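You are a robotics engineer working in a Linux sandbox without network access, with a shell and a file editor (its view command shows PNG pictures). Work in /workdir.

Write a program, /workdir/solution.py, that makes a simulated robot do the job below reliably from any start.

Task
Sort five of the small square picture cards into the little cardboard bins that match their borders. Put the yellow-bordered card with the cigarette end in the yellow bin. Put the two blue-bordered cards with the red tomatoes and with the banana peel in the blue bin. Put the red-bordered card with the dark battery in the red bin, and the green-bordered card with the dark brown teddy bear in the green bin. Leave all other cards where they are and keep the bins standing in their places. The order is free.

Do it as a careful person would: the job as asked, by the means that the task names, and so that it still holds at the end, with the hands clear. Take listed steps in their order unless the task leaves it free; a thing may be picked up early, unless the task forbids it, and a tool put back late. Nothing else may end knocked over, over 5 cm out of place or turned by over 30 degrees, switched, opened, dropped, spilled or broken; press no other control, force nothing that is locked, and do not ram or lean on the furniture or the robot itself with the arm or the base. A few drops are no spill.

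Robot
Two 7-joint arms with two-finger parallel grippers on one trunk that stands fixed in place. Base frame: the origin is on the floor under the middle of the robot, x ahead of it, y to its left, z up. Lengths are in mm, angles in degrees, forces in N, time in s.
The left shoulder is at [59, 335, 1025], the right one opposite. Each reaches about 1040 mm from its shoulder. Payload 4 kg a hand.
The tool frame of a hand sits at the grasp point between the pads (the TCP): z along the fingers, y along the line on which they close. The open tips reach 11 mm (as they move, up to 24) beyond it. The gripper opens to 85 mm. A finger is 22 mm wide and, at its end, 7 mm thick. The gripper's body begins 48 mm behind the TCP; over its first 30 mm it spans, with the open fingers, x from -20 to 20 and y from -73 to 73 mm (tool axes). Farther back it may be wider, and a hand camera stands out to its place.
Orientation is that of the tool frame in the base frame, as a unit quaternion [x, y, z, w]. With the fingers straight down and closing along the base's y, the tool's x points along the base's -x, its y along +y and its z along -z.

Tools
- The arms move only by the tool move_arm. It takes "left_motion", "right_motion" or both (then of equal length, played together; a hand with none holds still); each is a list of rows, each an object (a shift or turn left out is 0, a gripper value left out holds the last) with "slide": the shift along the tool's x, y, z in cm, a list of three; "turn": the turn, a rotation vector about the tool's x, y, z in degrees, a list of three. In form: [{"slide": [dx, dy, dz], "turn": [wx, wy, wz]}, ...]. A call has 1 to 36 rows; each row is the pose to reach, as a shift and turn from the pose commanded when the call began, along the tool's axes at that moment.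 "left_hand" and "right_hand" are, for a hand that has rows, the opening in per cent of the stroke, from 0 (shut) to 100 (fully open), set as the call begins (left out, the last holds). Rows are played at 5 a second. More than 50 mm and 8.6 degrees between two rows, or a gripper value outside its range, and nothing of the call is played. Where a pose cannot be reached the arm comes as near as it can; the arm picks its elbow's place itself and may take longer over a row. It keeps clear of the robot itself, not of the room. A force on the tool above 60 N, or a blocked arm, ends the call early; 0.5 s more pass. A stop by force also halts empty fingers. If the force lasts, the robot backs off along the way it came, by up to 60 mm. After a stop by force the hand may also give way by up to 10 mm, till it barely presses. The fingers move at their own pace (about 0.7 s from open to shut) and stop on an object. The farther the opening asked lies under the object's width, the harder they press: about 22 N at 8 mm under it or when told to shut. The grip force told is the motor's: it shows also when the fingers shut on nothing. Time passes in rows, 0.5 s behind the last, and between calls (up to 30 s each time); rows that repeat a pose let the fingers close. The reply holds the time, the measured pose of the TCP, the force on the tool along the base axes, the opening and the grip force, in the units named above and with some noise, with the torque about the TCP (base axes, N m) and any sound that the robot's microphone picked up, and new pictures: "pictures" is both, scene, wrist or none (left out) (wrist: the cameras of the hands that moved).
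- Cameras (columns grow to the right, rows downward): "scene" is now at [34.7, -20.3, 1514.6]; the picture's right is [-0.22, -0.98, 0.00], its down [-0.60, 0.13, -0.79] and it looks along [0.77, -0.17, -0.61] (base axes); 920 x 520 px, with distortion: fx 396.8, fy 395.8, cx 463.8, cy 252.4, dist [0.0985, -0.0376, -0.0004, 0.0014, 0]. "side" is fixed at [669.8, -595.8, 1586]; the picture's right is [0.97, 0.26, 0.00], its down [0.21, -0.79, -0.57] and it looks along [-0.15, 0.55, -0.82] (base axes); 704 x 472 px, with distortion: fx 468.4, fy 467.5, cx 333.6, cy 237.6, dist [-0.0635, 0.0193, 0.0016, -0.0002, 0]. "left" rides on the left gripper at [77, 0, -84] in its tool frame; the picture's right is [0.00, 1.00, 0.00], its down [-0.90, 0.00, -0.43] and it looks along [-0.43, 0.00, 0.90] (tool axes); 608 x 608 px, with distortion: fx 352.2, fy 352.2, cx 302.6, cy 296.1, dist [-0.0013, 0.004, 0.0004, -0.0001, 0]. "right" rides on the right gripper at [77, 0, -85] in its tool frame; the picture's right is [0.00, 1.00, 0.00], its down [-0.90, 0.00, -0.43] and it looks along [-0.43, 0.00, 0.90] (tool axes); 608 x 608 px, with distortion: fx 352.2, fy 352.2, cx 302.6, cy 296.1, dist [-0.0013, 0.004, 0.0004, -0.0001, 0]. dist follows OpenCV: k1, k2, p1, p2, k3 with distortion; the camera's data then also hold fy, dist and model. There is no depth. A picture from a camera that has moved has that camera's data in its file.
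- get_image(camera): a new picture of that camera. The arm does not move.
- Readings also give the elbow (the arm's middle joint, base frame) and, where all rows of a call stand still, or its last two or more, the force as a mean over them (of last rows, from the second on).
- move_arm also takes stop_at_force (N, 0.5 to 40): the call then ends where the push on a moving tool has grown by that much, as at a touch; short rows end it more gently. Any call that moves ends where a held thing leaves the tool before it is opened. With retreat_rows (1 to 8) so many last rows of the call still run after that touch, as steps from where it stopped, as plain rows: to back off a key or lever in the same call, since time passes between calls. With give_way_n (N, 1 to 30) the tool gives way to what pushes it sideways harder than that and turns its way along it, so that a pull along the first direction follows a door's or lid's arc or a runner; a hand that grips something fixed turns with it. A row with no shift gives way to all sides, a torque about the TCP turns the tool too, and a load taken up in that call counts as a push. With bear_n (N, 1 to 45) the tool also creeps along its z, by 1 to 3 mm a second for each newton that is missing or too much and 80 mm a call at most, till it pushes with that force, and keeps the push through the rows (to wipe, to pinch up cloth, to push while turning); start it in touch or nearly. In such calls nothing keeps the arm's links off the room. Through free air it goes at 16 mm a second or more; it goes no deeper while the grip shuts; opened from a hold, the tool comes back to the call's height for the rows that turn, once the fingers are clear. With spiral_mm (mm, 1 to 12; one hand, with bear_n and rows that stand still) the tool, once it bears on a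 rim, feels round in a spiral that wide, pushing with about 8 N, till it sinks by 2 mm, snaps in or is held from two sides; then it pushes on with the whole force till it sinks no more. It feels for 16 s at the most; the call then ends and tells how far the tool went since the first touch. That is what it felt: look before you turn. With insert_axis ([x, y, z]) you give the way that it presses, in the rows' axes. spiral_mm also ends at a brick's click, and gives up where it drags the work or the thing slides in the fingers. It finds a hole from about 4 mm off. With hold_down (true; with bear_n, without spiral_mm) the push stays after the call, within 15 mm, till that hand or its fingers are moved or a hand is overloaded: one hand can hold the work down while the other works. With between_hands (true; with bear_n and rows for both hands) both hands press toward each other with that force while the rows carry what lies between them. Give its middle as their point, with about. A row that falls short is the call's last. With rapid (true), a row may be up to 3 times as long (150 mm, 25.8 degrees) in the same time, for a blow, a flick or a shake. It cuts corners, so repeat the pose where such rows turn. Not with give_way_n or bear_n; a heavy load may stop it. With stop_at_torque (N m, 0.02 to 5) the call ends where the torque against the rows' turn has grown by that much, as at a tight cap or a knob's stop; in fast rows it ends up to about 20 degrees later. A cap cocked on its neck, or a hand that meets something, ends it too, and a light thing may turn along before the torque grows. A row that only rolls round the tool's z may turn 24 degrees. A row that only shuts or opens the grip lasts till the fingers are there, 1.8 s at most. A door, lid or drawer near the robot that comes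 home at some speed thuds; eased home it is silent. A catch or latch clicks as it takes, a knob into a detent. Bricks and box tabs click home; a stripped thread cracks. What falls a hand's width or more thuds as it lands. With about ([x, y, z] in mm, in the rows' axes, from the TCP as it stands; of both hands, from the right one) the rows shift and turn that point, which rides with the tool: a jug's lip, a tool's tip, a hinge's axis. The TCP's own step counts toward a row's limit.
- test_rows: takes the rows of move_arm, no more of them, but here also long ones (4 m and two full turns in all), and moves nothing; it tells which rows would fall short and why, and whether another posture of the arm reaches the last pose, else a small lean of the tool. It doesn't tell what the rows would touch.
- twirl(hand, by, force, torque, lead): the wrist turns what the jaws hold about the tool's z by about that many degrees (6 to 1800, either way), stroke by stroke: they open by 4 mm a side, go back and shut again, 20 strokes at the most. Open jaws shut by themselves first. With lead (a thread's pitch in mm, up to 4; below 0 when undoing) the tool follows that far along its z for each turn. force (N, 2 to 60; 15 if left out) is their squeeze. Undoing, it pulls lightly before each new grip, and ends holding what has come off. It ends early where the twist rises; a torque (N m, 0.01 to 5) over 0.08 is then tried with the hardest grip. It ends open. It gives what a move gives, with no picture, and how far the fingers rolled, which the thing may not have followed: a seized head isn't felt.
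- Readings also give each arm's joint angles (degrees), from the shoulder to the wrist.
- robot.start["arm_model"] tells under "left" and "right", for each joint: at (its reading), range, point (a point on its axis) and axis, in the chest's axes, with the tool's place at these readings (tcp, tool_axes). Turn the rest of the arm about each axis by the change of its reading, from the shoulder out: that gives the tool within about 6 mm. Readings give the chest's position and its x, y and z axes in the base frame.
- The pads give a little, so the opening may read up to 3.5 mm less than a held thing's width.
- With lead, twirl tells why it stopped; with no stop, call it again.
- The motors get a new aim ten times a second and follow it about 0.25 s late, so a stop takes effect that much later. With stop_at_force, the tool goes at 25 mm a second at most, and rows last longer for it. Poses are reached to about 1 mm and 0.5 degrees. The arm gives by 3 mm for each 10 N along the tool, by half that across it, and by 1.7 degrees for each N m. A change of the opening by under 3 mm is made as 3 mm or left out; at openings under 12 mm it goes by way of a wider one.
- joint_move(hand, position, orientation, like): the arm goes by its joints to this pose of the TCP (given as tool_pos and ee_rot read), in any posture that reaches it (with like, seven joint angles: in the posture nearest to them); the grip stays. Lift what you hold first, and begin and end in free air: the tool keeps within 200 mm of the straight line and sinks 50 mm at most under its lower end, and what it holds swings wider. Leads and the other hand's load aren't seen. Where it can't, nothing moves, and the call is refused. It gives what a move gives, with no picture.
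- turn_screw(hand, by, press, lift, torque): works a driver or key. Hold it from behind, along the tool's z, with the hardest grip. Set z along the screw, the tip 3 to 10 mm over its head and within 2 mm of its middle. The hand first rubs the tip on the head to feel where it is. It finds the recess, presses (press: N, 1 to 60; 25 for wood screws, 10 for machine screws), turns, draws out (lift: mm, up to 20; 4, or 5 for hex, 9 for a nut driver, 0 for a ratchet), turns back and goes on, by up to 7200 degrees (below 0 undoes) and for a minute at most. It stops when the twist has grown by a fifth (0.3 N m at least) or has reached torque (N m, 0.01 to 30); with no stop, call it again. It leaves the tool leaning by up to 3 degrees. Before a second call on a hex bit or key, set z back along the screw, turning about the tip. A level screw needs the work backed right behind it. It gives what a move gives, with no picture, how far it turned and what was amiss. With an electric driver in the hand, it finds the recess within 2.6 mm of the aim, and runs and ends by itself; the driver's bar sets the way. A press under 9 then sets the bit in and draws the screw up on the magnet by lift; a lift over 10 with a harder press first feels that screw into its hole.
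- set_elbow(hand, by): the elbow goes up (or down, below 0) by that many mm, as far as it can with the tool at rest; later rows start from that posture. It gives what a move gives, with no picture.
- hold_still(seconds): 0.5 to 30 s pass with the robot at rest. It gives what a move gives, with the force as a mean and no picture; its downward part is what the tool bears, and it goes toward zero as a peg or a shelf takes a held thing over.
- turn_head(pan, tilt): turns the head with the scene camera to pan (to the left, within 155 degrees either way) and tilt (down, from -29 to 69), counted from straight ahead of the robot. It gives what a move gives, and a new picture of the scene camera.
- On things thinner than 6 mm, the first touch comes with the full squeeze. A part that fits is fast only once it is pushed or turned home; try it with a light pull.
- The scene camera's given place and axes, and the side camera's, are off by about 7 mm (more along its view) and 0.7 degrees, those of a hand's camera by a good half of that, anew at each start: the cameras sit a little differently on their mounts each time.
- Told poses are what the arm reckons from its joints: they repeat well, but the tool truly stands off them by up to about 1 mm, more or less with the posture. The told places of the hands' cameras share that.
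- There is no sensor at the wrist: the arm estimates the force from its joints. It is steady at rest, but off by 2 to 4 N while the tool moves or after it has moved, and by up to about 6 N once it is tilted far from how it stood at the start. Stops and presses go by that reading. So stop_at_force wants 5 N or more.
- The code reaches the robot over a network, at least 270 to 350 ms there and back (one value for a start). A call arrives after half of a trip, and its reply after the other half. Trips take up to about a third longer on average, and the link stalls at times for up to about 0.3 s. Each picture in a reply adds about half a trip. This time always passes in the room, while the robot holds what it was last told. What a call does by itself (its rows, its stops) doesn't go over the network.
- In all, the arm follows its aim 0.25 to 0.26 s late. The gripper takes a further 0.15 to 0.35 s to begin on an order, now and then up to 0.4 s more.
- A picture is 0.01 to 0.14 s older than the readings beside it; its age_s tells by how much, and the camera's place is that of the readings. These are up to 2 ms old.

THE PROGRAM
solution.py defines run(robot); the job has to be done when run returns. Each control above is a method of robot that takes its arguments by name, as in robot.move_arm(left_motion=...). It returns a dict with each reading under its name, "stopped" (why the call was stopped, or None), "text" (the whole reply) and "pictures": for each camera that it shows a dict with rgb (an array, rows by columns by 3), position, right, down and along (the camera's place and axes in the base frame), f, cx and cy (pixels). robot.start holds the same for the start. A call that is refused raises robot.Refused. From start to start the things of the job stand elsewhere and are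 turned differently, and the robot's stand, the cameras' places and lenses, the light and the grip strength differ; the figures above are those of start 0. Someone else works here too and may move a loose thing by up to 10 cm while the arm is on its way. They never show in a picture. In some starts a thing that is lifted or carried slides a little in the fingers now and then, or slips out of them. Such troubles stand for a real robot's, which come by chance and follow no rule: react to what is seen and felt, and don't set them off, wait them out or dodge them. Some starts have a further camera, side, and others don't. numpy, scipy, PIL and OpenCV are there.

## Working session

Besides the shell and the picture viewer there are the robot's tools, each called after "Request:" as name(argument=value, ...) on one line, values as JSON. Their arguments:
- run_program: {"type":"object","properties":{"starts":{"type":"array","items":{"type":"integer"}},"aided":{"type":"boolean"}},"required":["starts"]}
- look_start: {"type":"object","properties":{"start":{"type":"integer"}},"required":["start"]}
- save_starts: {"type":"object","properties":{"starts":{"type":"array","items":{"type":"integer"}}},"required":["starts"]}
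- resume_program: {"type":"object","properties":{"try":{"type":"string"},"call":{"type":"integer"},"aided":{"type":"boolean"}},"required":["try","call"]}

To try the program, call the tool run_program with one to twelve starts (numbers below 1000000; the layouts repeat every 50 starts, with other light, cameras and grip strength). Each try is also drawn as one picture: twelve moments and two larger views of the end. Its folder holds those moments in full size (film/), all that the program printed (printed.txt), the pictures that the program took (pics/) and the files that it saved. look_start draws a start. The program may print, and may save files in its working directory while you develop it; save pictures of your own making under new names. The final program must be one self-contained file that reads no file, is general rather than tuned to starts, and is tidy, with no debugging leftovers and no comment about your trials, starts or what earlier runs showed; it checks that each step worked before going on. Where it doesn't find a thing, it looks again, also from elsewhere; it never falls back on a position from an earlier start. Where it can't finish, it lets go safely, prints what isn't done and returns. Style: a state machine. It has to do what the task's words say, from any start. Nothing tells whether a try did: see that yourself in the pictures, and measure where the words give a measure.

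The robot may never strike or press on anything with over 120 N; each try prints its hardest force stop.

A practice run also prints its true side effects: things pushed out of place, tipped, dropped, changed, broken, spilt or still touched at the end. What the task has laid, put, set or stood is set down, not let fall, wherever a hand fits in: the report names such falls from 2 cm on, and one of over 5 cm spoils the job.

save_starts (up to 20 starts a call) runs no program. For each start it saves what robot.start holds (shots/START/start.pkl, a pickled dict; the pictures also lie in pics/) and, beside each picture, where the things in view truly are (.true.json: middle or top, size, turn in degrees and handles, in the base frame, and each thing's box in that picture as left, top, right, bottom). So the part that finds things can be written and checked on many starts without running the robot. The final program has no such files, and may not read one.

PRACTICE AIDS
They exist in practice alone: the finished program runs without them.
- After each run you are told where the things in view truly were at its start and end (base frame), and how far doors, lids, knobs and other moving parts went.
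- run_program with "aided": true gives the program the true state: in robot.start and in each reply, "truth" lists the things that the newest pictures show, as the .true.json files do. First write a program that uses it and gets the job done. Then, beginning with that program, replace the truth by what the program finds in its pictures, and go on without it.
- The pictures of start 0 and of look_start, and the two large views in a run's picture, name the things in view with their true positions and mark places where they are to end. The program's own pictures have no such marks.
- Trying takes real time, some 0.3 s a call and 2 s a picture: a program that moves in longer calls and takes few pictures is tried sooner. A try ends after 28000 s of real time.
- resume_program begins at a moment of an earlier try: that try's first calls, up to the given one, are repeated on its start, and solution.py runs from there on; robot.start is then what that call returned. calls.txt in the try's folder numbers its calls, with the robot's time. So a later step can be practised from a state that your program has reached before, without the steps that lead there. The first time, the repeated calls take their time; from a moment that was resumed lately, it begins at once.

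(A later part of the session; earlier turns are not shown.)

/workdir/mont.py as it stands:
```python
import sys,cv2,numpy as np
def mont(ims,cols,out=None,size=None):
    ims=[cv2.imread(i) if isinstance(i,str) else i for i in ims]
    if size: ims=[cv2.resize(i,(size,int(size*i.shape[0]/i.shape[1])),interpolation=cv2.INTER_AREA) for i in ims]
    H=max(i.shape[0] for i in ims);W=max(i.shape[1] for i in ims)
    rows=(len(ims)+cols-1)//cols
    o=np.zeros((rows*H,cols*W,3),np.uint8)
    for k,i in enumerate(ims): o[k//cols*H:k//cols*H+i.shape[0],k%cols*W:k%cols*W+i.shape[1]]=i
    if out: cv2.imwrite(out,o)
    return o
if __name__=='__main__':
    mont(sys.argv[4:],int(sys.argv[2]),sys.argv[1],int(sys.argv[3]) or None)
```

Request:
run_program(starts=[0,2,5,7,15,16,24,31], aided=true)

```text
start 0: the program ran to its end; ended at 113 s after 41 calls; force stops 0; side effects: none; picture: runs/004_start0/film.png
truly, at the start (base frame, mm): cigarette end card middle [552.0, -166.0, 761.0], turned -10.0 degrees; yellow other-waste bin middle [651.0, 29.0, 785.0], turned -165.0 degrees; tomato card middle [590.0, 199.0, 761.0], turned 94.0 degrees; blue kitchen waste bin middle [721.0, 289.0, 785.0], turned 19.0 degrees; battery card middle [634.0, -169.0, 761.0], turned -68.0 degrees; red hazardous waste bin middle [793.0, -98.0, 785.0], turned -179.0 degrees; teddy card middle [746.0, -354.0, 761.0], turned 92.0 degrees; green recycling bin middle [722.0, -215.0, 785.0], turned -172.0 degrees; banana peel card middle [729.0, 31.0, 761.0], turned -23.0 degrees
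truly, at the end (base frame, mm): cigarette end card middle [552.0, -166.0, 761.0], turned -10.0 degrees; yellow other-waste bin middle [651.0, 29.0, 785.0], turned -165.0 degrees; tomato card middle [590.0, 199.0, 761.0], turned 94.0 degrees; blue kitchen waste bin middle [721.0, 289.0, 785.0], turned 19.0 degrees; battery card middle [634.0, -169.0, 761.0], turned -68.0 degrees; red hazardous waste bin middle [793.0, -98.0, 785.0], turned -179.0 degrees; teddy card middle [746.0, -354.0, 761.0], turned 92.0 degrees; green recycling bin middle [722.0, -215.0, 785.0], turned -172.0 degrees; banana peel card middle [729.0, 31.0, 761.0], turned -23.0 degrees
.9] None
red hazardous waste bin 70.8 [768.7, -102.9, 914.9] F [0.8, 1.9, -0.5] T [-0.27, 0.32, 0.07] open 29.7 0.0 [19.4, 62.9, 9.0, 26.5, -8.8, 80.7, -4.7] None
red hazardous waste bin 73.5 [783.0, -121.3, 887.1] F [-0.7, -1.9, 0.1] T [0.19, 0.07, 0.11] open 29.7 0.0 [16.5, 65.6, 2.1, 25.5, -1.7, 78.7, 50.8] None
teddy card 76.5 [730.4, -353.0, 889.7] F [1.5, -1.3, 1.8] T [0.1, 0.17, 0.1] open 39.6 0.0 [2.2, 58.9, 14.9, 39.6, -13.1, 82.7, 2.2] None
green recycling bin 79.5 [718.0, -192.3, 895.2] F [0.4, -2.3, -0.7] T [0.21, 0.24, 0.02] open 29.7 0.0 [24.2, 51.1, 28.9, 59.4, -25.2, 64.7, -76.0] None
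green recycling bin 82.3 [697.1, -211.2, 907.6] F [0.0, 0.2, 0.3] T [-0.3, 0.27, 0.05] open 29.7 0.0 [16.3, 50.1, 14.5, 55.2, -12.2, 72.0, -11.4] None
green recycling bin 85.1 [708.4, -235.8, 897.3] F [1.4, -1.6, -0.1] T [0.14, 0.42, 0.11] open 29.7 0.0 [7.2, 42.0, -1.7, 75.6, 1.8, 44.5, 47.6] None
apple core card 87.5 [884.6, -349.5, 889.1] F [0.8, -2.3, 2.0] T [0.31, 0.31, 0.03] open 39.6 0.0 [0.7, 66.6, 10.3, 26.9, -10.5, 63.2, 6.3] None
light bulb card 89.7 [874.3, -214.7, 890.1] F [0.8, -0.5, 0.0] T [0.06, 0.2, 0.01] open 39.6 0.1 [11.0, 66.5, 14.8, 27.1, -15.0, 63.9, -37.0] None
bottle card 91.6 [920.5, -285.8, 889.5] F [0.0, -1.5, -0.1] T [0.27, 0.16, 0.24] open 39.6 0.0 [5.0, 68.9, 11.5, 24.6, -12.2, 57.0, -9.7] None
fish bone card 94.4 [956.8, -475.1, 889.9] F [1.1, -2.7, 0.6] T [0.38, 0.21, 0.39] open 39.6 0.1 [-8.1, 71.0, 6.5, 25.1, -7.6, 44.3, 28.3] None
pill card 97.0 [993.5, -337.6, 890.1] F [2.0, -2.8, -0.9] T [0.19, 0.39, 0.47] open 39.6 0.0 [0.9, 72.0, 8.1, 27.2, -11.5, 35.2, 26.9] None
plaster card 99.6 [955.9, -524.3, 890.2] F [0.0, -0.3, -0.7] T [-0.01, 0.08, 0.15] open 39.6 0.1 [-8.8, 71.0, 17.8, 27.2, -21.6, 41.1, -20.5] None
eggshell card 101.2 [1005.4, -478.1, 889.6] F [0.9, -0.3, -1.1] T [-0.03, 0.08, 0.04] open 39.6 0.1 [-5.9, 74.8, 16.2, 24.9, -20.8, 30.4, -14.2] None
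cracked cup card 104.7 [909.8, -145.1, 891.9] F [1.0, -2.9, -1.8] T [0.45, 0.24, 0.18] open 39.6 0.1 [13.5, 68.6, 6.8, 25.7, -7.6, 53.9, 17.6] None
toothbrush card 107.3 [970.2, -204.7, 888.3] F [0.1, 0.9, -1.1] T [-0.08, 0.06, -0.01] open 39.6 0.0 [9.1, 71.6, 7.5, 25.5, -9.2, 41.1, 12.7] None
tin can card 109.2 [1035.3, -269.0, 891.0] F [2.0, -1.7, -1.4] T [0.36, 0.1, 0.43] open 39.6 0.0 [3.9, 76.5, 2.7, 25.2, -4.8, 21.1, 36.6] None
park 112.8 [599.9, -449.0, 1101.9] F [1.5, 0.4, -1.7] T [0.07, 0.13, -0.04] open 85.1 0.0 [-6.4, 34.7, 14.5, 48.3, -8.3, 97.4, 17.2] None

start 2: the program ran to its end; ended at 118 s after 41 calls; force stops 0; side effects: none; picture: runs/004_start2/film.png
truly, at the start (base frame, mm): cigarette end card middle [618.0, 97.0, 761.0], turned -63.0 degrees; yellow other-waste bin middle [752.0, 92.0, 785.0], turned -29.0 degrees; tomato card middle [680.0, 212.0, 761.0], turned -13.0 degrees; blue kitchen waste bin middle [748.0, 291.0, 785.0], turned 94.0 degrees; battery card middle [603.0, -179.0, 761.0], turned -73.0 degrees; red hazardous waste bin middle [701.0, -127.0, 785.0], turned 138.0 degrees; teddy card middle [673.0, 13.0, 761.0], turned 162.0 degrees; green recycling bin middle [614.0, -345.0, 785.0], turned 176.0 degrees; banana peel card middle [691.0, 170.0, 761.0], turned 67.0 degrees
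truly, at the end (base frame, mm): cigarette end card middle [618.0, 97.0, 761.0], turned -63.0 degrees; yellow other-waste bin middle [752.0, 92.0, 785.0], turned -29.0 degrees; tomato card middle [680.0, 212.0, 761.0], turned -13.0 degrees; blue kitchen waste bin middle [748.0, 291.0, 785.0], turned 94.0 degrees; battery card middle [603.0, -179.0, 761.0], turned -73.0 degrees; red hazardous waste bin middle [701.0, -127.0, 785.0], turned 138.0 degrees; teddy card middle [673.0, 13.0, 761.0], turned 162.0 degrees; green recycling bin middle [614.0, -345.0, 785.0], turned 176.0 degrees; banana peel card middle [691.0, 170.0, 761.0], turned 67.0 degrees
03.5, 893.4] F [0.2, -0.2, -0.9] T [0.0, 0.04, 0.16] open 30.2 0.0 [36.7, 49.6, 36.8, 67.5, -34.5, 58.0, -71.3] None
red hazardous waste bin 73.5 [676.5, -125.8, 907.8] F [-0.4, 0.9, -0.5] T [-0.07, 0.02, -0.06] open 30.2 0.0 [28.6, 47.7, 23.0, 62.0, -19.2, 65.4, -10.6] None
red hazardous waste bin 76.9 [697.8, -152.3, 903.4] F [-0.5, 1.3, -0.4] T [0.06, 0.08, 0.02] open 30.2 0.1 [16.9, 49.7, 3.5, 56.3, -2.9, 66.9, 70.8] None
green recycling bin 82.1 [610.4, -321.5, 881.7] F [0.4, 0.2, -1.2] T [0.05, -0.13, -0.08] open 30.2 0.0 [25.0, 42.7, 42.6, 85.5, -33.1, 59.5, -55.1] None
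green recycling bin 85.1 [588.9, -342.2, 903.0] F [0.1, -0.5, -1.0] T [0.37, 0.01, -0.06] open 30.2 0.1 [13.2, 36.7, 24.5, 84.7, -16.9, 60.2, 11.0] None
green recycling bin 88.3 [610.3, -369.0, 908.7] F [-0.6, 0.9, -0.5] T [-0.07, -0.04, -0.08] open 30.2 0.1 [-2.6, 31.9, 2.4, 90.9, -1.8, 45.1, 86.4] None
apple core card 91.0 [884.5, -351.5, 888.8] F [0.1, 0.2, 0.1] T [0.04, 0.12, 0.21] open 40.3 0.0 [1.8, 66.9, 16.9, 26.7, -17.3, 63.9, 28.4] None
light bulb card 93.6 [875.2, -215.5, 891.0] F [-0.2, -0.5, -0.3] T [-0.04, 0.04, 0.3] open 40.3 0.0 [11.3, 66.6, 17.4, 26.9, -18.2, 64.3, 9.7] None
bottle card 96.5 [919.9, -283.5, 890.6] F [-1.3, 1.0, 0.0] T [-0.02, 0.11, 0.21] open 40.3 0.1 [7.2, 69.3, 22.8, 24.2, -23.8, 58.5, -31.5] None
fish bone card 99.8 [955.1, -477.9, 889.2] F [-1.0, 1.4, -1.1] T [-0.16, -0.21, 0.25] open 40.3 0.1 [-6.7, 70.1, 13.8, 27.9, -16.8, 42.6, 54.0] None
pill card 102.3 [994.7, -334.8, 889.8] F [-1.0, 1.3, -0.3] T [-0.12, -0.02, 0.11] open 40.3 0.2 [3.3, 72.7, 19.3, 26.1, -24.3, 37.1, 4.7] None
plaster card 104.8 [956.9, -526.2, 891.1] F [0.0, 1.0, -1.0] T [-0.08, 0.17, 0.11] open 40.3 0.0 [-10.1, 71.0, 11.9, 26.6, -14.6, 40.7, 55.0] None
eggshell card 107.0 [1004.9, -477.4, 889.6] F [-0.5, 1.0, -0.6] T [-0.19, 0.18, 0.21] open 40.3 0.0 [-6.8, 74.8, 11.6, 24.4, -15.4, 30.7, 51.4] None
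cracked cup card 110.0 [910.0, -144.9, 888.4] F [-0.6, -0.5, -0.4] T [0.33, -0.12, 0.16] open 40.3 0.0 [16.2, 68.7, 19.3, 26.9, -20.8, 53.7, 8.9] None
toothbrush card 111.7 [970.2, -205.5, 889.6] F [-1.0, -0.5, 0.4] T [0.12, -0.01, 0.27] open 40.3 0.1 [10.4, 72.0, 15.8, 24.4, -19.3, 42.9, 29.3] None
tin can card 113.4 [1034.9, -270.4, 890.9] F [-0.7, -0.4, -0.2] T [0.07, 0.1, 0.2] open 40.3 0.0 [5.8, 76.4, 13.1, 25.6, -20.7, 21.9, 34.4] None
park 117.9 [599.0, -447.9, 1097.5] F [0.7, -0.3, 0.0] T [0.26, 0.21, -0.09] open 85.3 0.1 [-1.4, 35.3, 26.0, 49.6, -14.9, 97.5, 20.8] None

start 5: the program ran to its end; ended at 115 s after 41 calls; force stops 0; side effects: none; picture: runs/004_start5/film.png
truly, at the start (base frame, mm): cigarette end card middle [826.0, 168.0, 761.0], turned 179.0 degrees; yellow other-waste bin middle [850.0, -101.0, 785.0], turned -3.0 degrees; tomato card middle [851.0, 247.0, 761.0], turned 142.0 degrees; blue kitchen waste bin middle [845.0, 385.0, 785.0], turned -50.0 degrees; battery card middle [749.0, -82.0, 761.0], turned 79.0 degrees; red hazardous waste bin middle [763.0, -211.0, 785.0], turned 17.0 degrees; teddy card middle [701.0, -391.0, 761.0], turned -21.0 degrees; green recycling bin middle [743.0, -468.0, 785.0], turned 51.0 degrees; banana peel card middle [640.0, 233.0, 761.0], turned -167.0 degrees
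truly, at the end (base frame, mm): cigarette end card middle [826.0, 168.0, 761.0], turned 179.0 degrees; yellow other-waste bin middle [850.0, -101.0, 785.0], turned -3.0 degrees; tomato card middle [851.0, 247.0, 761.0], turned 142.0 degrees; blue kitchen waste bin middle [845.0, 385.0, 785.0], turned -50.0 degrees; battery card middle [749.0, -82.0, 761.0], turned 79.0 degrees; red hazardous waste bin middle [763.0, -211.0, 785.0], turned 17.0 degrees; teddy card middle [701.0, -391.0, 761.0], turned -21.0 degrees; green recycling bin middle [743.0, -468.0, 785.0], turned 51.0 degrees; banana peel card middle [640.0, 233.0, 761.0], turned -167.0 degrees
one
red hazardous waste bin 73.3 [738.5, -209.7, 906.8] F [1.4, -1.3, -0.9] T [0.3, 0.13, 0.06] open 30.4 0.0 [8.8, 50.8, -2.7, 54.1, 2.2, 64.0, -13.1] None
red hazardous waste bin 76.4 [757.1, -235.5, 899.9] F [0.8, -0.4, 1.1] T [0.0, 0.03, 0.21] open 30.4 0.0 [1.2, 55.0, -18.2, 49.0, 17.0, 67.0, 61.2] None
teddy card 79.7 [685.6, -391.3, 890.1] F [1.8, -1.6, 0.8] T [0.41, 0.14, 0.14] open 40.4 0.0 [-5.9, 51.1, -0.1, 55.4, -0.2, 73.5, -5.7] None
green recycling bin 82.0 [729.8, -446.8, 896.3] F [0.3, -0.7, -0.4] T [0.27, -0.11, -0.03] open 30.4 0.1 [-5.3, 47.7, 10.0, 63.3, -9.2, 55.7, -41.3] None
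green recycling bin 84.6 [717.1, -468.4, 914.2] F [1.3, -1.5, -0.5] T [0.37, 0.04, -0.01] open 30.4 0.0 [-13.0, 50.2, -2.5, 53.4, 2.0, 68.4, 10.6] None
green recycling bin 87.2 [730.8, -488.1, 913.3] F [1.9, -2.2, -1.4] T [0.36, 0.28, 0.11] open 30.4 0.1 [-20.7, 47.3, -16.3, 63.5, 16.1, 54.0, 61.8] None
apple core card 90.2 [934.3, -400.9, 891.3] F [2.1, -1.5, 1.3] T [0.25, 0.18, 0.14] open 40.4 0.1 [-5.9, 68.8, -5.1, 26.6, 5.3, 50.8, 12.8] None
light bulb card 92.8 [926.2, -265.0, 889.6] F [1.9, -3.7, -0.1] T [0.49, 0.23, 0.5] open 40.4 0.1 [2.7, 69.8, -8.5, 23.5, 9.0, 55.7, 33.4] None
bottle card 95.0 [969.4, -333.4, 890.5] F [1.1, -2.9, -1.3] T [0.16, 0.02, 0.68] open 40.4 0.0 [-1.7, 71.6, -8.1, 24.3, 9.6, 44.5, 36.6] None
cracked cup card 98.1 [959.2, -196.3, 888.8] F [0.2, -3.1, 0.0] T [0.54, -0.15, 0.43] open 40.4 0.0 [7.7, 71.0, -2.6, 25.8, 2.4, 43.1, -8.6] None
fish bone card 101.1 [1005.6, -528.5, 889.8] F [0.9, -3.0, -0.9] T [0.15, -0.07, 0.67] open 40.4 0.2 [-13.1, 75.8, -6.6, 24.6, 9.6, 26.0, 26.8] None
pill card 103.0 [1044.6, -383.4, 891.9] F [1.7, -3.8, -0.3] T [0.21, -0.16, 0.77] open 40.4 0.1 [-3.5, 77.6, -2.1, 25.4, 4.4, 16.7, 6.4] None
toothbrush card 104.9 [1020.4, -255.7, 891.1] F [1.6, -2.6, -0.2] T [0.4, -0.03, 0.52] open 40.4 0.1 [3.1, 75.3, -6.2, 25.1, 8.6, 26.7, 19.9] None
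printed play mat 106.6 [1036.5, -222.8, 892.8] F [3.3, -1.1, 0.0] T [0.22, -0.06, 0.49] open 30.4 0.1 [5.4, 85.2, -7.4, 2.2, 4.2, 39.1, 9.4] None
printed play mat 109.3 [1039.0, -213.5, 894.4] F [1.6, -1.3, 1.3] T [0.16, 0.03, 0.62] open 30.4 0.0 [6.0, 85.9, -7.4, 1.1, 4.0, 38.4, 8.7] None
printed play mat 110.8 [1040.2, -211.4, 893.9] F [0.8, -0.6, -2.5] T [0.18, -0.56, 0.67] open 30.4 0.1 [6.1, 85.6, -7.1, 2.2, 4.3, 37.1, 9.8] None
park 115.1 [599.4, -450.9, 1100.5] F [2.2, -1.6, 0.4] T [0.28, 0.44, 0.01] open 85.2 0.1 [-14.8, 34.6, -4.4, 48.5, 2.2, 96.4, 11.5] None

start 7: the program ran to its end; ended at 107 s after 36 calls; force stops 0; side effects: none; picture: runs/004_start7/film.png
truly, at the start (base frame, mm): cigarette end card middle [891.0, 140.0, 761.0], turned 165.0 degrees; yellow other-waste bin middle [822.0, 130.0, 785.0], turned -91.0 degrees; tomato card middle [673.0, 137.0, 761.0], turned 34.0 degrees; blue kitchen waste bin middle [826.0, 237.0, 785.0], turned -65.0 degrees; battery card middle [900.0, -256.0, 761.0], turned 9.0 degrees; red hazardous waste bin middle [834.0, -62.0, 785.0], turned -104.0 degrees; teddy card middle [861.0, -439.0, 761.0], turned 28.0 degrees; green recycling bin middle [808.0, -346.0, 785.0], turned -137.0 degrees; banana peel card middle [645.0, 300.0, 761.0], turned -159.0 degrees
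truly, at the end (base frame, mm): cigarette end card middle [891.0, 140.0, 761.0], turned 165.0 degrees; yellow other-waste bin middle [822.0, 130.0, 785.0], turned -91.0 degrees; tomato card middle [673.0, 137.0, 761.0], turned 34.0 degrees; blue kitchen waste bin middle [826.0, 237.0, 785.0], turned -65.0 degrees; battery card middle [900.0, -256.0, 761.0], turned 9.0 degrees; red hazardous waste bin middle [834.0, -62.0, 785.0], turned -104.0 degrees; teddy card middle [861.0, -439.0, 761.0], turned 28.0 degrees; green recycling bin middle [808.0, -346.0, 785.0], turned -137.0 degrees; banana peel card middle [645.0, 300.0, 761.0], turned -159.0 degrees
n 59.0 [823.4, 212.3, 885.3] F [-0.1, -0.1, 1.6] T [-0.07, 0.15, -0.03] open 30.0 0.0 [12.1, 65.3, 15.9, 27.8, -15.2, 73.6, -87.5] None
banana peel card 63.2 [630.2, 300.6, 889.8] F [-1.5, 0.3, 1.8] T [-0.04, -0.25, 0.04] open 40.0 0.0 [-0.7, 43.2, -6.7, 72.3, 5.1, 64.7, 26.8] None
park 65.7 [599.9, 450.1, 1100.6] F [-0.2, 0.0, 0.9] T [-0.01, 0.05, 0.07] open 85.2 0.0 [-11.9, 35.0, 1.5, 47.5, -0.7, 97.5, 13.4] None
battery card 68.8 [884.2, -256.1, 888.6] F [0.4, -0.5, 0.1] T [-0.15, -0.08, 0.07] open 40.0 0.1 [4.3, 67.9, -3.9, 24.3, 4.1, 64.2, 24.1] None
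red hazardous waste bin 72.3 [822.3, -41.6, 904.9] F [-0.8, -1.4, 0.6] T [0.13, -0.21, 0.18] open 30.0 0.0 [22.2, 65.4, 7.6, 26.1, -7.4, 66.4, -78.9] None
red hazardous waste bin 74.9 [808.4, -63.2, 900.9] F [0.5, -0.9, -1.6] T [0.06, -0.11, 0.04] open 30.0 0.0 [19.3, 66.3, -0.2, 23.4, -0.3, 72.4, -15.2] None
red hazardous waste bin 77.7 [825.0, -84.7, 895.3] F [-1.2, -1.5, -1.3] T [0.1, -0.3, 0.02] open 30.0 0.1 [16.2, 65.9, -7.4, 26.4, 7.6, 67.8, 48.4] None
teddy card 80.5 [846.3, -438.4, 890.1] F [-1.7, 0.0, 0.4] T [-0.06, -0.36, 0.31] open 40.0 0.0 [-7.8, 65.6, 0.8, 27.1, -0.8, 69.1, 17.4] None
green recycling bin 83.6 [794.1, -325.3, 911.4] F [0.2, 1.2, -0.3] T [-0.34, -0.21, -0.01] open 30.0 0.0 [2.1, 64.0, 9.2, 24.4, -8.3, 84.2, -54.8] None
green recycling bin 86.3 [783.0, -347.9, 893.3] F [-0.1, -0.6, -0.6] T [0.07, 0.01, 0.08] open 30.0 0.1 [-1.4, 65.0, 1.7, 25.2, -2.0, 84.8, 5.4] None
green recycling bin 89.6 [805.9, -370.9, 907.0] F [-2.0, -0.1, -0.3] T [-0.15, -0.46, -0.08] open 30.0 0.1 [-4.7, 64.5, -7.7, 24.9, 7.2, 80.7, 86.2] None
apple core card 93.3 [985.7, -350.2, 890.1] F [-2.1, -2.8, -0.1] T [0.13, -0.3, 0.21] open 40.0 0.1 [-0.6, 72.6, 4.6, 23.7, -5.9, 40.7, -2.6] None
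light bulb card 95.1 [974.0, -215.8, 888.6] F [-0.8, -1.6, 0.2] T [-0.03, -0.05, 0.11] open 40.0 0.0 [7.5, 71.7, 1.3, 25.7, -0.8, 39.9, 16.3] None
bottle card 97.5 [1020.7, -283.6, 890.4] F [-1.4, -1.6, -1.7] T [0.0, -0.39, 0.15] open 40.0 0.0 [2.4, 75.4, -1.2, 24.0, 0.9, 28.5, 30.0] None
cracked cup card 99.5 [1009.5, -144.6, 890.5] F [-2.7, -0.1, -0.5] T [0.18, -0.41, -0.08] open 40.0 0.1 [11.5, 75.5, 3.5, 25.2, -5.7, 25.2, -1.1] None
toothbrush card 101.3 [1070.4, -205.1, 889.1] F [-3.0, -1.2, -1.6] T [0.13, -0.44, -0.01] open 40.0 0.0 [7.1, 86.2, 1.1, 12.7, -2.3, 12.6, 11.7] None
park 106.4 [598.2, -449.9, 1097.4] F [0.9, -0.7, 1.5] T [-0.07, 0.07, 0.38] open 85.2 0.0 [-10.3, 34.3, 5.7, 49.3, -3.4, 96.3, 14.5] None

start 15: the program ran to its end; ended at 98 s after 35 calls; force stops 0; side effects: none; picture: runs/004_start15/film.png
truly, at the start (base frame, mm): cigarette end card middle [789.0, -135.0, 761.0], turned 40.0 degrees; yellow other-waste bin middle [918.0, -8.0, 785.0], turned -179.0 degrees; tomato card middle [697.0, 248.0, 761.0], turned -120.0 degrees; blue kitchen waste bin middle [756.0, -19.0, 785.0], turned 18.0 degrees; battery card middle [806.0, -354.0, 761.0], turned 48.0 degrees; red hazardous waste bin middle [874.0, -122.0, 785.0], turned -90.0 degrees; teddy card middle [705.0, -135.0, 761.0], turned 166.0 degrees; green recycling bin middle [858.0, -276.0, 785.0], turned -130.0 degrees; banana peel card middle [683.0, 146.0, 761.0], turned -10.0 degrees
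truly, at the end (base frame, mm): cigarette end card middle [789.0, -135.0, 761.0], turned 40.0 degrees; yellow other-waste bin middle [918.0, -8.0, 785.0], turned -179.0 degrees; tomato card middle [697.0, 248.0, 761.0], turned -120.0 degrees; blue kitchen waste bin middle [756.0, -19.0, 785.0], turned 18.0 degrees; battery card middle [806.0, -354.0, 761.0], turned 48.0 degrees; red hazardous waste bin middle [874.0, -122.0, 785.0], turned -90.0 degrees; teddy card middle [705.0, -135.0, 761.0], turned 166.0 degrees; green recycling bin middle [858.0, -276.0, 785.0], turned -130.0 degrees; banana peel card middle [683.0, 146.0, 761.0], turned -10.0 degrees
.2, -0.4] T [0.32, -0.37, -0.18] open 30.0 0.1 [17.0, 68.9, -11.4, 25.9, 13.0, 46.4, 48.9] None
blue kitchen waste bin 56.0 [741.3, 0.9, 887.9] F [-1.0, 0.4, -0.3] T [0.07, -0.16, -0.12] open 30.0 0.1 [26.5, 66.0, 4.0, 24.6, -4.0, 78.6, -80.5] None
blue kitchen waste bin 58.8 [731.5, -20.9, 889.6] F [-0.9, 1.2, -0.6] T [-0.12, -0.09, -0.22] open 30.0 0.0 [24.2, 65.7, -2.8, 24.8, 2.9, 81.8, -19.1] None
blue kitchen waste bin 61.4 [745.4, -42.7, 900.3] F [-0.2, -0.2, 0.3] T [0.1, -0.05, -0.21] open 30.0 0.0 [20.8, 65.1, -9.8, 24.7, 9.4, 81.4, 41.0] None
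battery card 64.9 [790.5, -353.2, 888.1] F [-0.5, -0.5, -2.0] T [0.14, -0.26, -0.17] open 40.0 0.1 [-1.8, 64.2, 1.5, 28.2, -2.0, 80.6, -30.3] None
red hazardous waste bin 67.3 [864.2, -99.1, 911.8] F [-1.6, -0.8, -0.4] T [0.12, -0.28, -0.14] open 30.0 0.1 [17.6, 65.3, 7.7, 26.8, -7.7, 61.3, -81.8] None
red hazardous waste bin 70.1 [848.9, -119.3, 905.0] F [-0.9, 0.0, 0.4] T [0.07, -0.01, -0.09] open 30.0 0.1 [14.6, 64.7, -0.6, 28.1, 0.1, 63.9, -21.3] None
red hazardous waste bin 73.1 [865.9, -144.5, 914.4] F [-1.8, 0.0, -0.1] T [0.12, -0.2, -0.08] open 30.0 0.0 [11.0, 65.8, -9.9, 25.3, 10.3, 64.3, 57.1] None
teddy card 75.5 [690.3, -134.5, 890.2] F [-0.4, -0.5, -0.1] T [0.19, -0.06, -0.13] open 40.0 0.0 [16.3, 56.1, -2.4, 44.9, 2.0, 78.5, 4.9] None
green recycling bin 78.6 [845.8, -254.8, 892.9] F [-0.7, 0.3, -1.7] T [-0.13, -0.19, -0.16] open 30.0 0.0 [7.8, 64.9, 11.5, 28.1, -11.5, 69.9, -60.9] None
green recycling bin 81.3 [832.8, -276.7, 915.8] F [-0.9, 0.8, -0.7] T [0.06, -0.11, -0.18] open 30.0 0.1 [4.6, 62.9, 3.6, 27.6, -3.4, 73.5, -0.2] None
green recycling bin 84.1 [848.5, -299.3, 895.6] F [-1.3, -0.2, 0.4] T [0.06, -0.11, -0.06] open 30.0 0.0 [1.2, 65.9, -4.7, 25.3, 4.6, 71.8, 63.5] None
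apple core card 87.9 [984.6, -400.8, 891.0] F [-1.7, 0.4, 0.1] T [0.02, 0.02, -0.35] open 40.0 0.0 [-3.5, 71.8, 5.1, 26.2, -6.6, 37.9, 3.4] None
light bulb card 90.4 [974.7, -264.4, 888.6] F [-2.1, -0.6, 0.7] T [0.33, -0.23, 0.04] open 40.0 0.1 [4.8, 71.5, 4.3, 25.5, -5.3, 41.4, 3.8] None
bottle card 92.5 [1020.1, -335.4, 891.2] F [-1.1, -0.3, -1.1] T [0.12, -0.17, -0.27] open 40.0 0.0 [1.0, 74.7, 7.2, 25.2, -9.9, 28.2, -13.5] None
cracked cup card 94.4 [1009.6, -194.7, 889.3] F [-1.7, -0.4, -0.8] T [0.25, -0.3, -0.1] open 40.0 0.0 [10.0, 74.8, 10.3, 25.2, -14.0, 28.7, -34.8] None
park 98.2 [600.5, -450.8, 1099.1] F [-0.3, 0.1, -0.8] T [0.09, 0.01, -0.07] open 84.8 0.1 [-12.8, 34.8, 0.5, 48.3, -0.7, 96.6, 13.3] None

start 16: the program ran to its end; ended at 123 s after 41 calls; force stops 0; side effects: none; picture: runs/004_start16/film.png
truly, at the start (base frame, mm): cigarette end card middle [697.0, 134.0, 761.0], turned 107.0 degrees; yellow other-waste bin middle [843.0, -16.0, 785.0], turned -26.0 degrees; tomato card middle [657.0, 72.0, 761.0], turned 4.0 degrees; blue kitchen waste bin middle [793.0, 119.0, 785.0], turned -42.0 degrees; battery card middle [782.0, -160.0, 761.0], turned 69.0 degrees; red hazardous waste bin middle [724.0, -73.0, 785.0], turned 76.0 degrees; teddy card middle [726.0, -488.0, 761.0], turned 35.0 degrees; green recycling bin middle [649.0, -290.0, 785.0], turned 144.0 degrees; banana peel card middle [623.0, 47.0, 761.0], turned -87.0 degrees
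truly, at the end (base frame, mm): cigarette end card middle [697.0, 134.0, 761.0], turned 107.0 degrees; yellow other-waste bin middle [843.0, -16.0, 785.0], turned -26.0 degrees; tomato card middle [657.0, 72.0, 761.0], turned 4.0 degrees; blue kitchen waste bin middle [793.0, 119.0, 785.0], turned -42.0 degrees; battery card middle [782.0, -160.0, 761.0], turned 69.0 degrees; red hazardous waste bin middle [724.0, -73.0, 785.0], turned 76.0 degrees; teddy card middle [726.0, -488.0, 761.0], turned 35.0 degrees; green recycling bin middle [649.0, -290.0, 785.0], turned 144.0 degrees; banana peel card middle [623.0, 47.0, 761.0], turned -87.0 degrees
.2, 890.3] F [-0.6, 0.0, -0.5] T [0.2, -0.19, 0.0] open 29.6 0.2 [18.0, 56.9, -11.5, 44.6, 10.0, 73.6, -25.9] None
red hazardous waste bin 80.8 [718.2, -97.5, 891.4] F [0.1, -0.5, 1.1] T [0.1, 0.04, -0.04] open 29.6 0.1 [7.5, 52.0, -27.2, 61.3, 26.7, 55.5, 41.0] None
teddy card 84.8 [709.9, -487.7, 891.2] F [0.0, 1.1, -0.5] T [-0.15, 0.04, -0.09] open 40.8 0.0 [-14.3, 58.3, -1.7, 40.2, 1.5, 81.6, -25.9] None
green recycling bin 87.3 [645.3, -264.8, 888.6] F [-0.9, -0.8, -1.9] T [0.28, -0.25, 0.03] open 29.6 0.1 [10.2, 39.3, 6.7, 80.6, -5.4, 51.3, -85.0] None
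green recycling bin 90.3 [624.2, -287.6, 891.3] F [-0.2, -0.4, 0.3] T [0.24, -0.18, -0.05] open 29.6 0.1 [-3.0, 39.4, -12.3, 80.7, 9.5, 55.3, -18.1] None
green recycling bin 93.3 [637.2, -312.0, 889.3] F [-0.3, -1.9, 1.7] T [0.33, -0.03, 0.07] open 29.6 0.1 [-15.6, 40.7, -29.9, 84.8, 26.5, 49.9, 40.5] None
apple core card 96.8 [935.3, -399.8, 890.1] F [-0.8, -0.8, -1.6] T [0.15, -0.4, 0.05] open 40.3 0.1 [-6.1, 69.3, -7.2, 25.9, 7.7, 51.1, -22.2] None
light bulb card 99.7 [924.5, -265.7, 888.1] F [0.1, -1.8, -0.8] T [0.3, 0.01, 0.16] open 40.3 0.0 [1.4, 70.0, -15.7, 24.3, 17.1, 55.5, 36.0] None
bottle card 101.5 [969.4, -334.2, 890.2] F [-1.1, -2.1, -1.0] T [0.33, -0.36, 0.19] open 40.3 0.1 [-2.6, 71.9, -12.5, 24.2, 14.4, 44.7, 18.4] None
cracked cup card 103.3 [960.7, -195.6, 890.5] F [-0.2, -1.2, -1.7] T [0.31, -0.13, 0.06] open 40.3 0.0 [6.0, 72.2, -14.0, 23.8, 16.5, 44.8, 1.2] None
fish bone card 106.5 [1006.6, -526.1, 889.8] F [0.1, 0.3, -0.8] T [0.09, -0.22, -0.19] open 40.3 0.1 [-14.5, 76.4, -14.8, 24.2, 20.3, 26.5, 24.8] None
pill card 109.3 [1044.8, -384.4, 889.4] F [-0.8, -1.4, -2.5] T [0.17, -0.38, 0.14] open 40.3 0.1 [-4.6, 78.0, -6.9, 25.2, 11.4, 16.7, -9.6] None
toothbrush card 111.4 [1019.4, -255.4, 890.0] F [-0.4, -1.8, -1.8] T [0.34, -0.38, 0.17] open 40.3 0.1 [2.2, 75.4, -12.5, 25.7, 19.4, 26.6, 15.7] None
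printed play mat 113.5 [1037.1, -219.2, 891.6] F [-1.8, -1.5, -2.6] T [0.3, -0.51, 0.16] open 29.6 0.1 [5.5, 85.7, -16.5, 1.9, 13.3, 38.6, 9.8] None
printed play mat 116.2 [1039.2, -210.2, 892.1] F [-1.6, -1.3, -1.6] T [0.38, -0.36, 0.02] open 29.6 0.1 [5.9, 85.5, -16.3, 3.1, 13.4, 36.7, 7.8] None
printed play mat 117.6 [1040.5, -207.8, 891.3] F [-1.0, -0.5, -1.3] T [0.21, -0.25, 0.03] open 29.6 0.0 [6.2, 86.3, -16.4, 1.6, 13.3, 36.9, 9.4] None
park 122.7 [600.6, -449.4, 1100.0] F [-0.6, -0.5, 0.0] T [0.26, -0.04, -0.04] open 84.8 0.1 [-18.1, 35.6, -13.1, 47.6, 7.5, 97.2, 8.3] None

start 24: the program ran to its end; ended at 120 s after 41 calls; force stops 0; side effects: none; picture: runs/004_start24/film.png
truly, at the start (base frame, mm): cigarette end card middle [667.0, 119.0, 761.0], turned 24.0 degrees; yellow other-waste bin middle [792.0, -14.0, 785.0], turned 96.0 degrees; tomato card middle [816.0, 302.0, 761.0], turned -174.0 degrees; blue kitchen waste bin middle [829.0, 101.0, 785.0], turned 143.0 degrees; battery card middle [717.0, -41.0, 761.0], turned 21.0 degrees; red hazardous waste bin middle [634.0, -184.0, 785.0], turned -169.0 degrees; teddy card middle [662.0, -259.0, 761.0], turned 14.0 degrees; green recycling bin middle [735.0, -304.0, 785.0], turned 20.0 degrees; banana peel card middle [643.0, 180.0, 761.0], turned -59.0 degrees
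truly, at the end (base frame, mm): cigarette end card middle [667.0, 119.0, 761.0], turned 24.0 degrees; yellow other-waste bin middle [792.0, -14.0, 785.0], turned 96.0 degrees; tomato card middle [816.0, 302.0, 761.0], turned -174.0 degrees; blue kitchen waste bin middle [829.0, 101.0, 785.0], turned 143.0 degrees; battery card middle [717.0, -41.0, 761.0], turned 21.0 degrees; red hazardous waste bin middle [634.0, -184.0, 785.0], turned -169.0 degrees; teddy card middle [662.0, -259.0, 761.0], turned 14.0 degrees; green recycling bin middle [735.0, -304.0, 785.0], turned 20.0 degrees; banana peel card middle [643.0, 180.0, 761.0], turned -59.0 degrees
waste bin 78.5 [609.0, -187.9, 883.3] F [0.6, -1.6, 0.1] T [0.22, 0.07, -0.01] open 29.4 0.1 [11.2, 32.8, -4.7, 97.5, 4.9, 30.9, -9.7] None
red hazardous waste bin 81.1 [624.0, -207.0, 908.9] F [0.8, -0.5, 0.1] T [0.08, 0.15, -0.05] open 29.4 0.1 [-1.1, 37.8, -22.3, 83.3, 17.8, 51.2, 38.6] None
teddy card 83.5 [646.5, -258.3, 890.2] F [0.7, 0.1, 0.8] T [-0.06, 0.08, 0.01] open 39.7 0.2 [3.1, 45.8, -7.7, 66.9, 6.0, 67.6, -1.2] None
green recycling bin 86.7 [728.3, -280.0, 881.7] F [0.8, 0.5, 0.6] T [-0.09, 0.04, -0.11] open 29.4 0.0 [10.4, 47.4, 12.9, 67.2, -12.3, 52.7, -71.5] None
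green recycling bin 90.2 [710.8, -310.6, 906.7] F [0.7, -0.4, 0.1] T [0.09, 0.05, -0.05] open 29.4 0.0 [-1.3, 49.9, -6.9, 55.4, 5.8, 69.9, 8.4] None
green recycling bin 92.4 [721.3, -324.4, 900.8] F [2.1, -0.4, 1.4] T [0.19, 0.23, -0.02] open 29.4 0.0 [-6.2, 51.1, -16.0, 55.9, 13.8, 67.6, 48.3] None
apple core card 94.8 [934.4, -399.4, 891.0] F [0.1, -1.4, -0.6] T [0.22, -0.18, 0.03] open 39.7 0.1 [-6.0, 68.6, -6.7, 27.4, 7.4, 50.0, 17.1] None
light bulb card 97.3 [925.5, -265.8, 889.4] F [1.3, -1.1, 1.1] T [0.04, 0.19, -0.11] open 39.7 0.1 [3.1, 69.8, -6.5, 23.5, 7.2, 55.8, 13.0] None
bottle card 99.7 [969.9, -335.2, 890.8] F [1.2, -0.3, 0.3] T [-0.02, 0.0, -0.1] open 39.7 0.0 [-0.5, 71.6, 0.0, 23.8, -0.2, 45.0, -31.7] None
cracked cup card 102.2 [960.3, -195.1, 888.1] F [1.6, -0.9, -0.5] T [0.08, -0.01, 0.02] open 39.7 0.0 [8.7, 71.0, 1.2, 25.9, -1.2, 42.8, -42.3] None
fish bone card 105.0 [1007.2, -526.4, 889.5] F [1.6, -1.1, -0.2] T [0.07, -0.06, -0.08] open 39.7 0.0 [-13.0, 76.4, -6.1, 23.2, 7.7, 27.1, 10.2] None
pill card 107.6 [1044.7, -386.3, 890.3] F [1.5, -2.2, -0.1] T [0.07, -0.02, 0.05] open 39.7 0.1 [-3.7, 77.8, -1.7, 24.9, 3.1, 17.1, -9.3] None
toothbrush card 110.1 [1020.6, -253.7, 889.7] F [0.6, -1.9, -0.6] T [0.11, -0.09, 0.08] open 39.7 0.0 [4.6, 75.1, 0.7, 25.6, -1.4, 26.1, -40.5] None
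printed play mat 112.2 [1042.9, -207.3, 895.3] F [1.2, -1.9, -1.2] T [0.13, -0.29, -0.03] open 29.4 0.1 [6.9, 85.7, 2.2, 2.1, -3.3, 36.2, -47.6] None
printed play mat 113.8 [1044.3, -201.9, 894.1] F [1.2, -2.1, -0.3] T [0.03, -0.17, 0.02] open 29.4 0.0 [7.1, 86.4, 2.1, 1.1, -3.4, 35.8, -46.5] None
printed play mat 115.5 [1046.0, -197.5, 894.7] F [1.2, -1.5, -0.4] T [0.03, -0.13, -0.01] open 29.4 0.0 [7.6, 86.4, 2.7, 1.7, -2.7, 34.5, -44.0] None
park 119.8 [599.1, -449.1, 1100.4] F [1.4, -2.0, 1.6] T [0.4, 0.27, -0.07] open 84.9 0.0 [-15.7, 34.8, -7.0, 48.3, 3.8, 96.8, 10.3] None

start 31: the program ran to its end; ended at 125 s after 42 calls; force stops 0; side effects: none; picture: runs/004_start31/film.png
truly, at the start (base frame, mm): cigarette end card middle [617.0, -20.0, 761.0], turned 1.0 degrees; yellow other-waste bin middle [684.0, 48.0, 785.0], turned 3.0 degrees; tomato card middle [640.0, 269.0, 761.0], turned 95.0 degrees; blue kitchen waste bin middle [709.0, 277.0, 785.0], turned -88.0 degrees; battery card middle [740.0, 106.0, 761.0], turned 16.0 degrees; red hazardous waste bin middle [812.0, 12.0, 785.0], turned 51.0 degrees; teddy card middle [785.0, -109.0, 761.0], turned -109.0 degrees; green recycling bin middle [623.0, -278.0, 785.0], turned -97.0 degrees; banana peel card middle [605.0, 79.0, 761.0], turned -94.0 degrees
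truly, at the end (base frame, mm): cigarette end card middle [617.0, -20.0, 761.0], turned 1.0 degrees; yellow other-waste bin middle [684.0, 48.0, 785.0], turned 3.0 degrees; tomato card middle [640.0, 269.0, 761.0], turned 95.0 degrees; blue kitchen waste bin middle [709.0, 277.0, 785.0], turned -88.0 degrees; battery card middle [740.0, 106.0, 761.0], turned 16.0 degrees; red hazardous waste bin middle [812.0, 12.0, 785.0], turned 51.0 degrees; teddy card middle [785.0, -109.0, 761.0], turned -109.0 degrees; green recycling bin middle [623.0, -278.0, 785.0], turned -97.0 degrees; banana peel card middle [605.0, 79.0, 761.0], turned -94.0 degrees
rette end card 74.6 [603.5, -18.8, 891.3] F [2.1, -0.8, -0.3] T [-0.03, 0.43, -0.04] open 40.4 0.0 [38.8, 51.4, 21.9, 56.8, -17.5, 74.7, -61.5] None
teddy card 77.6 [769.6, -108.6, 890.3] F [0.9, 3.0, -0.4] T [-0.36, 0.2, -0.04] open 40.4 0.1 [19.7, 64.5, 12.6, 27.5, -12.3, 79.6, -13.0] None
green recycling bin 81.5 [619.0, -254.5, 895.8] F [1.8, 1.1, 1.0] T [-0.27, 0.37, -0.01] open 30.4 0.0 [25.8, 38.2, 30.7, 86.0, -24.4, 53.2, -68.5] None
green recycling bin 84.9 [598.5, -284.1, 884.8] F [1.3, -0.8, -0.5] T [0.05, 0.43, -0.11] open 30.4 0.0 [8.6, 39.3, 6.5, 80.6, -4.5, 60.1, 12.1] None
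green recycling bin 87.7 [618.7, -301.7, 885.7] F [0.2, 1.1, 0.5] T [-0.17, 0.15, -0.06] open 30.4 0.1 [-4.6, 33.9, -11.2, 94.3, 10.5, 37.6, 66.5] None
apple core card 91.5 [934.2, -299.9, 890.1] F [3.5, -0.3, 2.3] T [-0.03, 0.67, -0.06] open 40.4 0.1 [5.0, 69.1, 16.5, 25.9, -18.4, 53.2, -25.8] None
fish bone card 93.7 [1006.5, -427.1, 890.2] F [3.5, -0.7, 0.4] T [-0.11, 0.5, -0.03] open 40.4 0.1 [-4.3, 73.8, 8.4, 25.8, -11.2, 30.7, 23.6] None
bottle card 96.6 [970.4, -235.3, 890.3] F [4.1, 3.1, 2.4] T [-0.41, 0.82, -0.43] open 40.4 0.1 [8.8, 71.6, 15.7, 24.9, -18.1, 43.4, -27.2] None
plaster card 99.1 [1006.7, -475.5, 888.7] F [2.9, 2.9, 1.0] T [-0.41, 0.65, -0.3] open 40.4 0.0 [-6.5, 75.1, 13.4, 24.2, -18.6, 30.6, -17.7] None
light bulb card 102.0 [924.8, -163.1, 891.4] F [2.7, 2.5, -0.6] T [-0.4, 0.36, -0.23] open 40.4 0.0 [14.4, 69.5, 18.4, 25.4, -20.2, 52.4, -35.3] None
paint tin card 105.0 [1007.3, -524.0, 890.1] F [1.4, 0.0, 0.9] T [-0.11, 0.28, -0.11] open 40.4 0.1 [-11.2, 75.5, 2.7, 25.1, -4.2, 25.5, 53.4] None
eggshell card 107.5 [1054.5, -427.0, 890.1] F [2.1, 0.7, 2.9] T [-0.07, 0.57, -0.13] open 40.4 0.1 [-4.2, 79.6, 8.3, 24.9, -20.0, 10.9, 10.4] None
cracked cup card 110.5 [961.6, -94.3, 889.1] F [4.4, 2.5, 2.1] T [-0.27, 0.71, -0.18] open 40.4 0.1 [16.9, 72.7, 12.0, 25.0, -14.2, 38.0, 3.9] None
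toothbrush card 113.0 [1019.9, -154.3, 890.4] F [2.5, 2.1, 0.4] T [-0.19, 0.41, -0.28] open 40.4 0.1 [11.8, 76.2, 8.0, 25.8, -12.4, 21.3, 19.1] None
pill card 115.4 [1045.4, -284.6, 890.2] F [1.9, 1.6, 2.1] T [-0.23, 0.67, -0.21] open 40.4 0.1 [5.4, 77.8, 15.6, 25.3, -27.0, 18.1, -20.3] None
tin can card 118.8 [1076.1, -232.9, 888.8] F [4.2, -0.8, 0.2] T [0.0, 0.34, 0.05] open 40.4 0.1 [6.0, 89.8, 27.9, 2.7, -30.2, 20.3, -40.0] None
park 124.4 [600.6, -451.0, 1099.7] F [0.7, 0.8, 1.6] T [-0.19, 0.07, 0.02] open 84.8 0.0 [-8.8, 35.1, 9.5, 47.7, -5.6, 97.6, 15.9] None
```

```bash
cd /workdir; cat > data.py <<'E'
import pickle,glob,cv2,numpy as np
from mont import mont
def load(run):
    L=pickle.load(open(f'runs/{run}/log.pkl','rb'))
    for q in L: q['rgb']=cv2.imdecode(q['png'],1); q['truth']=L[-1]['truth']
    return L
STARTS=[0,2,5,7,15,16,24,31]
def proj(q,P):
    P=np.asarray(P,float); R=np.array([q['right'],q['down'],q['along']]); c=(P-q['position'])@R.T
    x,y=c[...,0]/c[...,2],c[...,1]/c[...,2]; k1,k2,p1,p2,k3=q['dist']; r=x*x+y*y; g=1+k1*r+k2*r*r
    return np.stack([q['f']*(x*g+2*p1*x*y+p2*(r+2*x*x))+q['cx'],q['fy']*(y*g+p1*(r+2*y*y)+2*p2*x*y)+q['cy']],-1)
def crop(q,c,yaw,half=20,res=4,z=None):
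    u=(np.arange(2*half*res)+.5)/res-half; U,V=np.meshgrid(u,-u); a=np.radians(yaw)
    P=np.stack([c[0]+U*np.cos(a)-V*np.sin(a),c[1]+U*np.sin(a)+V*np.cos(a),np.full_like(U,z or c[2]+1.5)],-1)
    m=proj(q,P).astype(np.float32); return cv2.remap(q['rgb'],m[...,0],m[...,1],cv2.INTER_CUBIC)
E
python - <<'E'
from data import *
rows={}
for s in STARTS:
    for q in load(f'004_start{s}'):
        if 'card' in q['tag']:
            t=q['truth'][q['tag']]; rows.setdefault(q['tag'],[]).append(crop(q,t['centre'],t['yaw'],half=22)[...,::-1].copy())
ims=[]
T=['tomato card','banana peel card','cigarette end card','battery card','teddy card']
for n in T: ims+=rows[n]
for n in rows:
    if n not in T: ims.append(rows[n][0]); print(n)
mont(ims,8,'v/a.png')
L=load('004_start31')
for n,t in L[-1]['truth'].items(): print(n,t['centre'],t['size'],t['yaw'],t['tilt'],t['foot_top_z'])
E
```

```text
apple core card
light bulb card
bottle card
fish bone card
pill card
plaster card
eggshell card
cracked cup card
toothbrush card
tin can card
paint tin card
cigarette end card [617.0, -20.0, 761.0] [30.0, 30.0, 3.0] 1.0 0 [760.0, 763.0]
yellow other-waste bin [684.0, 48.0, 785.0] [58.0, 94.0, 50.0] 3.0 0 [760.0, 810.0]
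tomato card [640.0, 269.0, 761.0] [30.0, 30.0, 3.0] 95.0 0 [760.0, 763.0]
blue kitchen waste bin [709.0, 277.0, 785.0] [58.0, 93.0, 50.0] -88.0 0 [760.0, 810.0]
battery card [740.0, 106.0, 761.0] [30.0, 30.0, 3.0] 16.0 0 [760.0, 763.0]
red hazardous waste bin [812.0, 12.0, 785.0] [62.0, 96.0, 50.0] 51.0 0 [760.0, 810.0]
teddy card [785.0, -109.0, 761.0] [30.0, 30.0, 3.0] -109.0 0 [760.0, 763.0]
green recycling bin [623.0, -278.0, 785.0] [59.0, 93.0, 50.0] -97.0 0 [760.0, 810.0]
banana peel card [605.0, 79.0, 761.0] [30.0, 30.0, 3.0] -94.0 0 [760.0, 763.0]
apple core card [950.0, -300.0, 762.0] [30.0, 30.0, 3.0] -82.0 0 [760.0, 763.0]
fish bone card [1021.0, -426.0, 763.0] [30.0, 30.0, 3.0] -83.0 0 [762.0, 765.0]
bottle card [985.0, -235.0, 762.0] [30.0, 30.0, 3.0] -119.0 0 [760.0, 763.0]
plaster card [1021.0, -475.0, 763.0] [30.0, 30.0, 3.0] -89.0 0 [762.0, 765.0]
light bulb card [940.0, -165.0, 762.0] [30.0, 30.0, 3.0] -57.0 0 [760.0, 763.0]
paint tin card [1021.0, -524.0, 763.0] [30.0, 30.0, 3.0] -83.0 0 [762.0, 765.0]
eggshell card [1070.0, -426.0, 763.0] [30.0, 30.0, 3.0] -91.0 0 [762.0, 765.0]
cracked cup card [975.0, -95.0, 762.0] [30.0, 30.0, 3.0] -89.0 0 [760.0, 763.0]
toothbrush card [1035.0, -155.0, 762.0] [30.0, 30.0, 3.0] -99.0 0 [760.0, 763.0]
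pill card [1060.0, -285.0, 762.0] [30.0, 30.0, 3.0] -69.0 0 [760.0, 763.0]Traceback (most recent call last):
  File "<stdin>", line 14, in <module>
KeyError: 'size'
```

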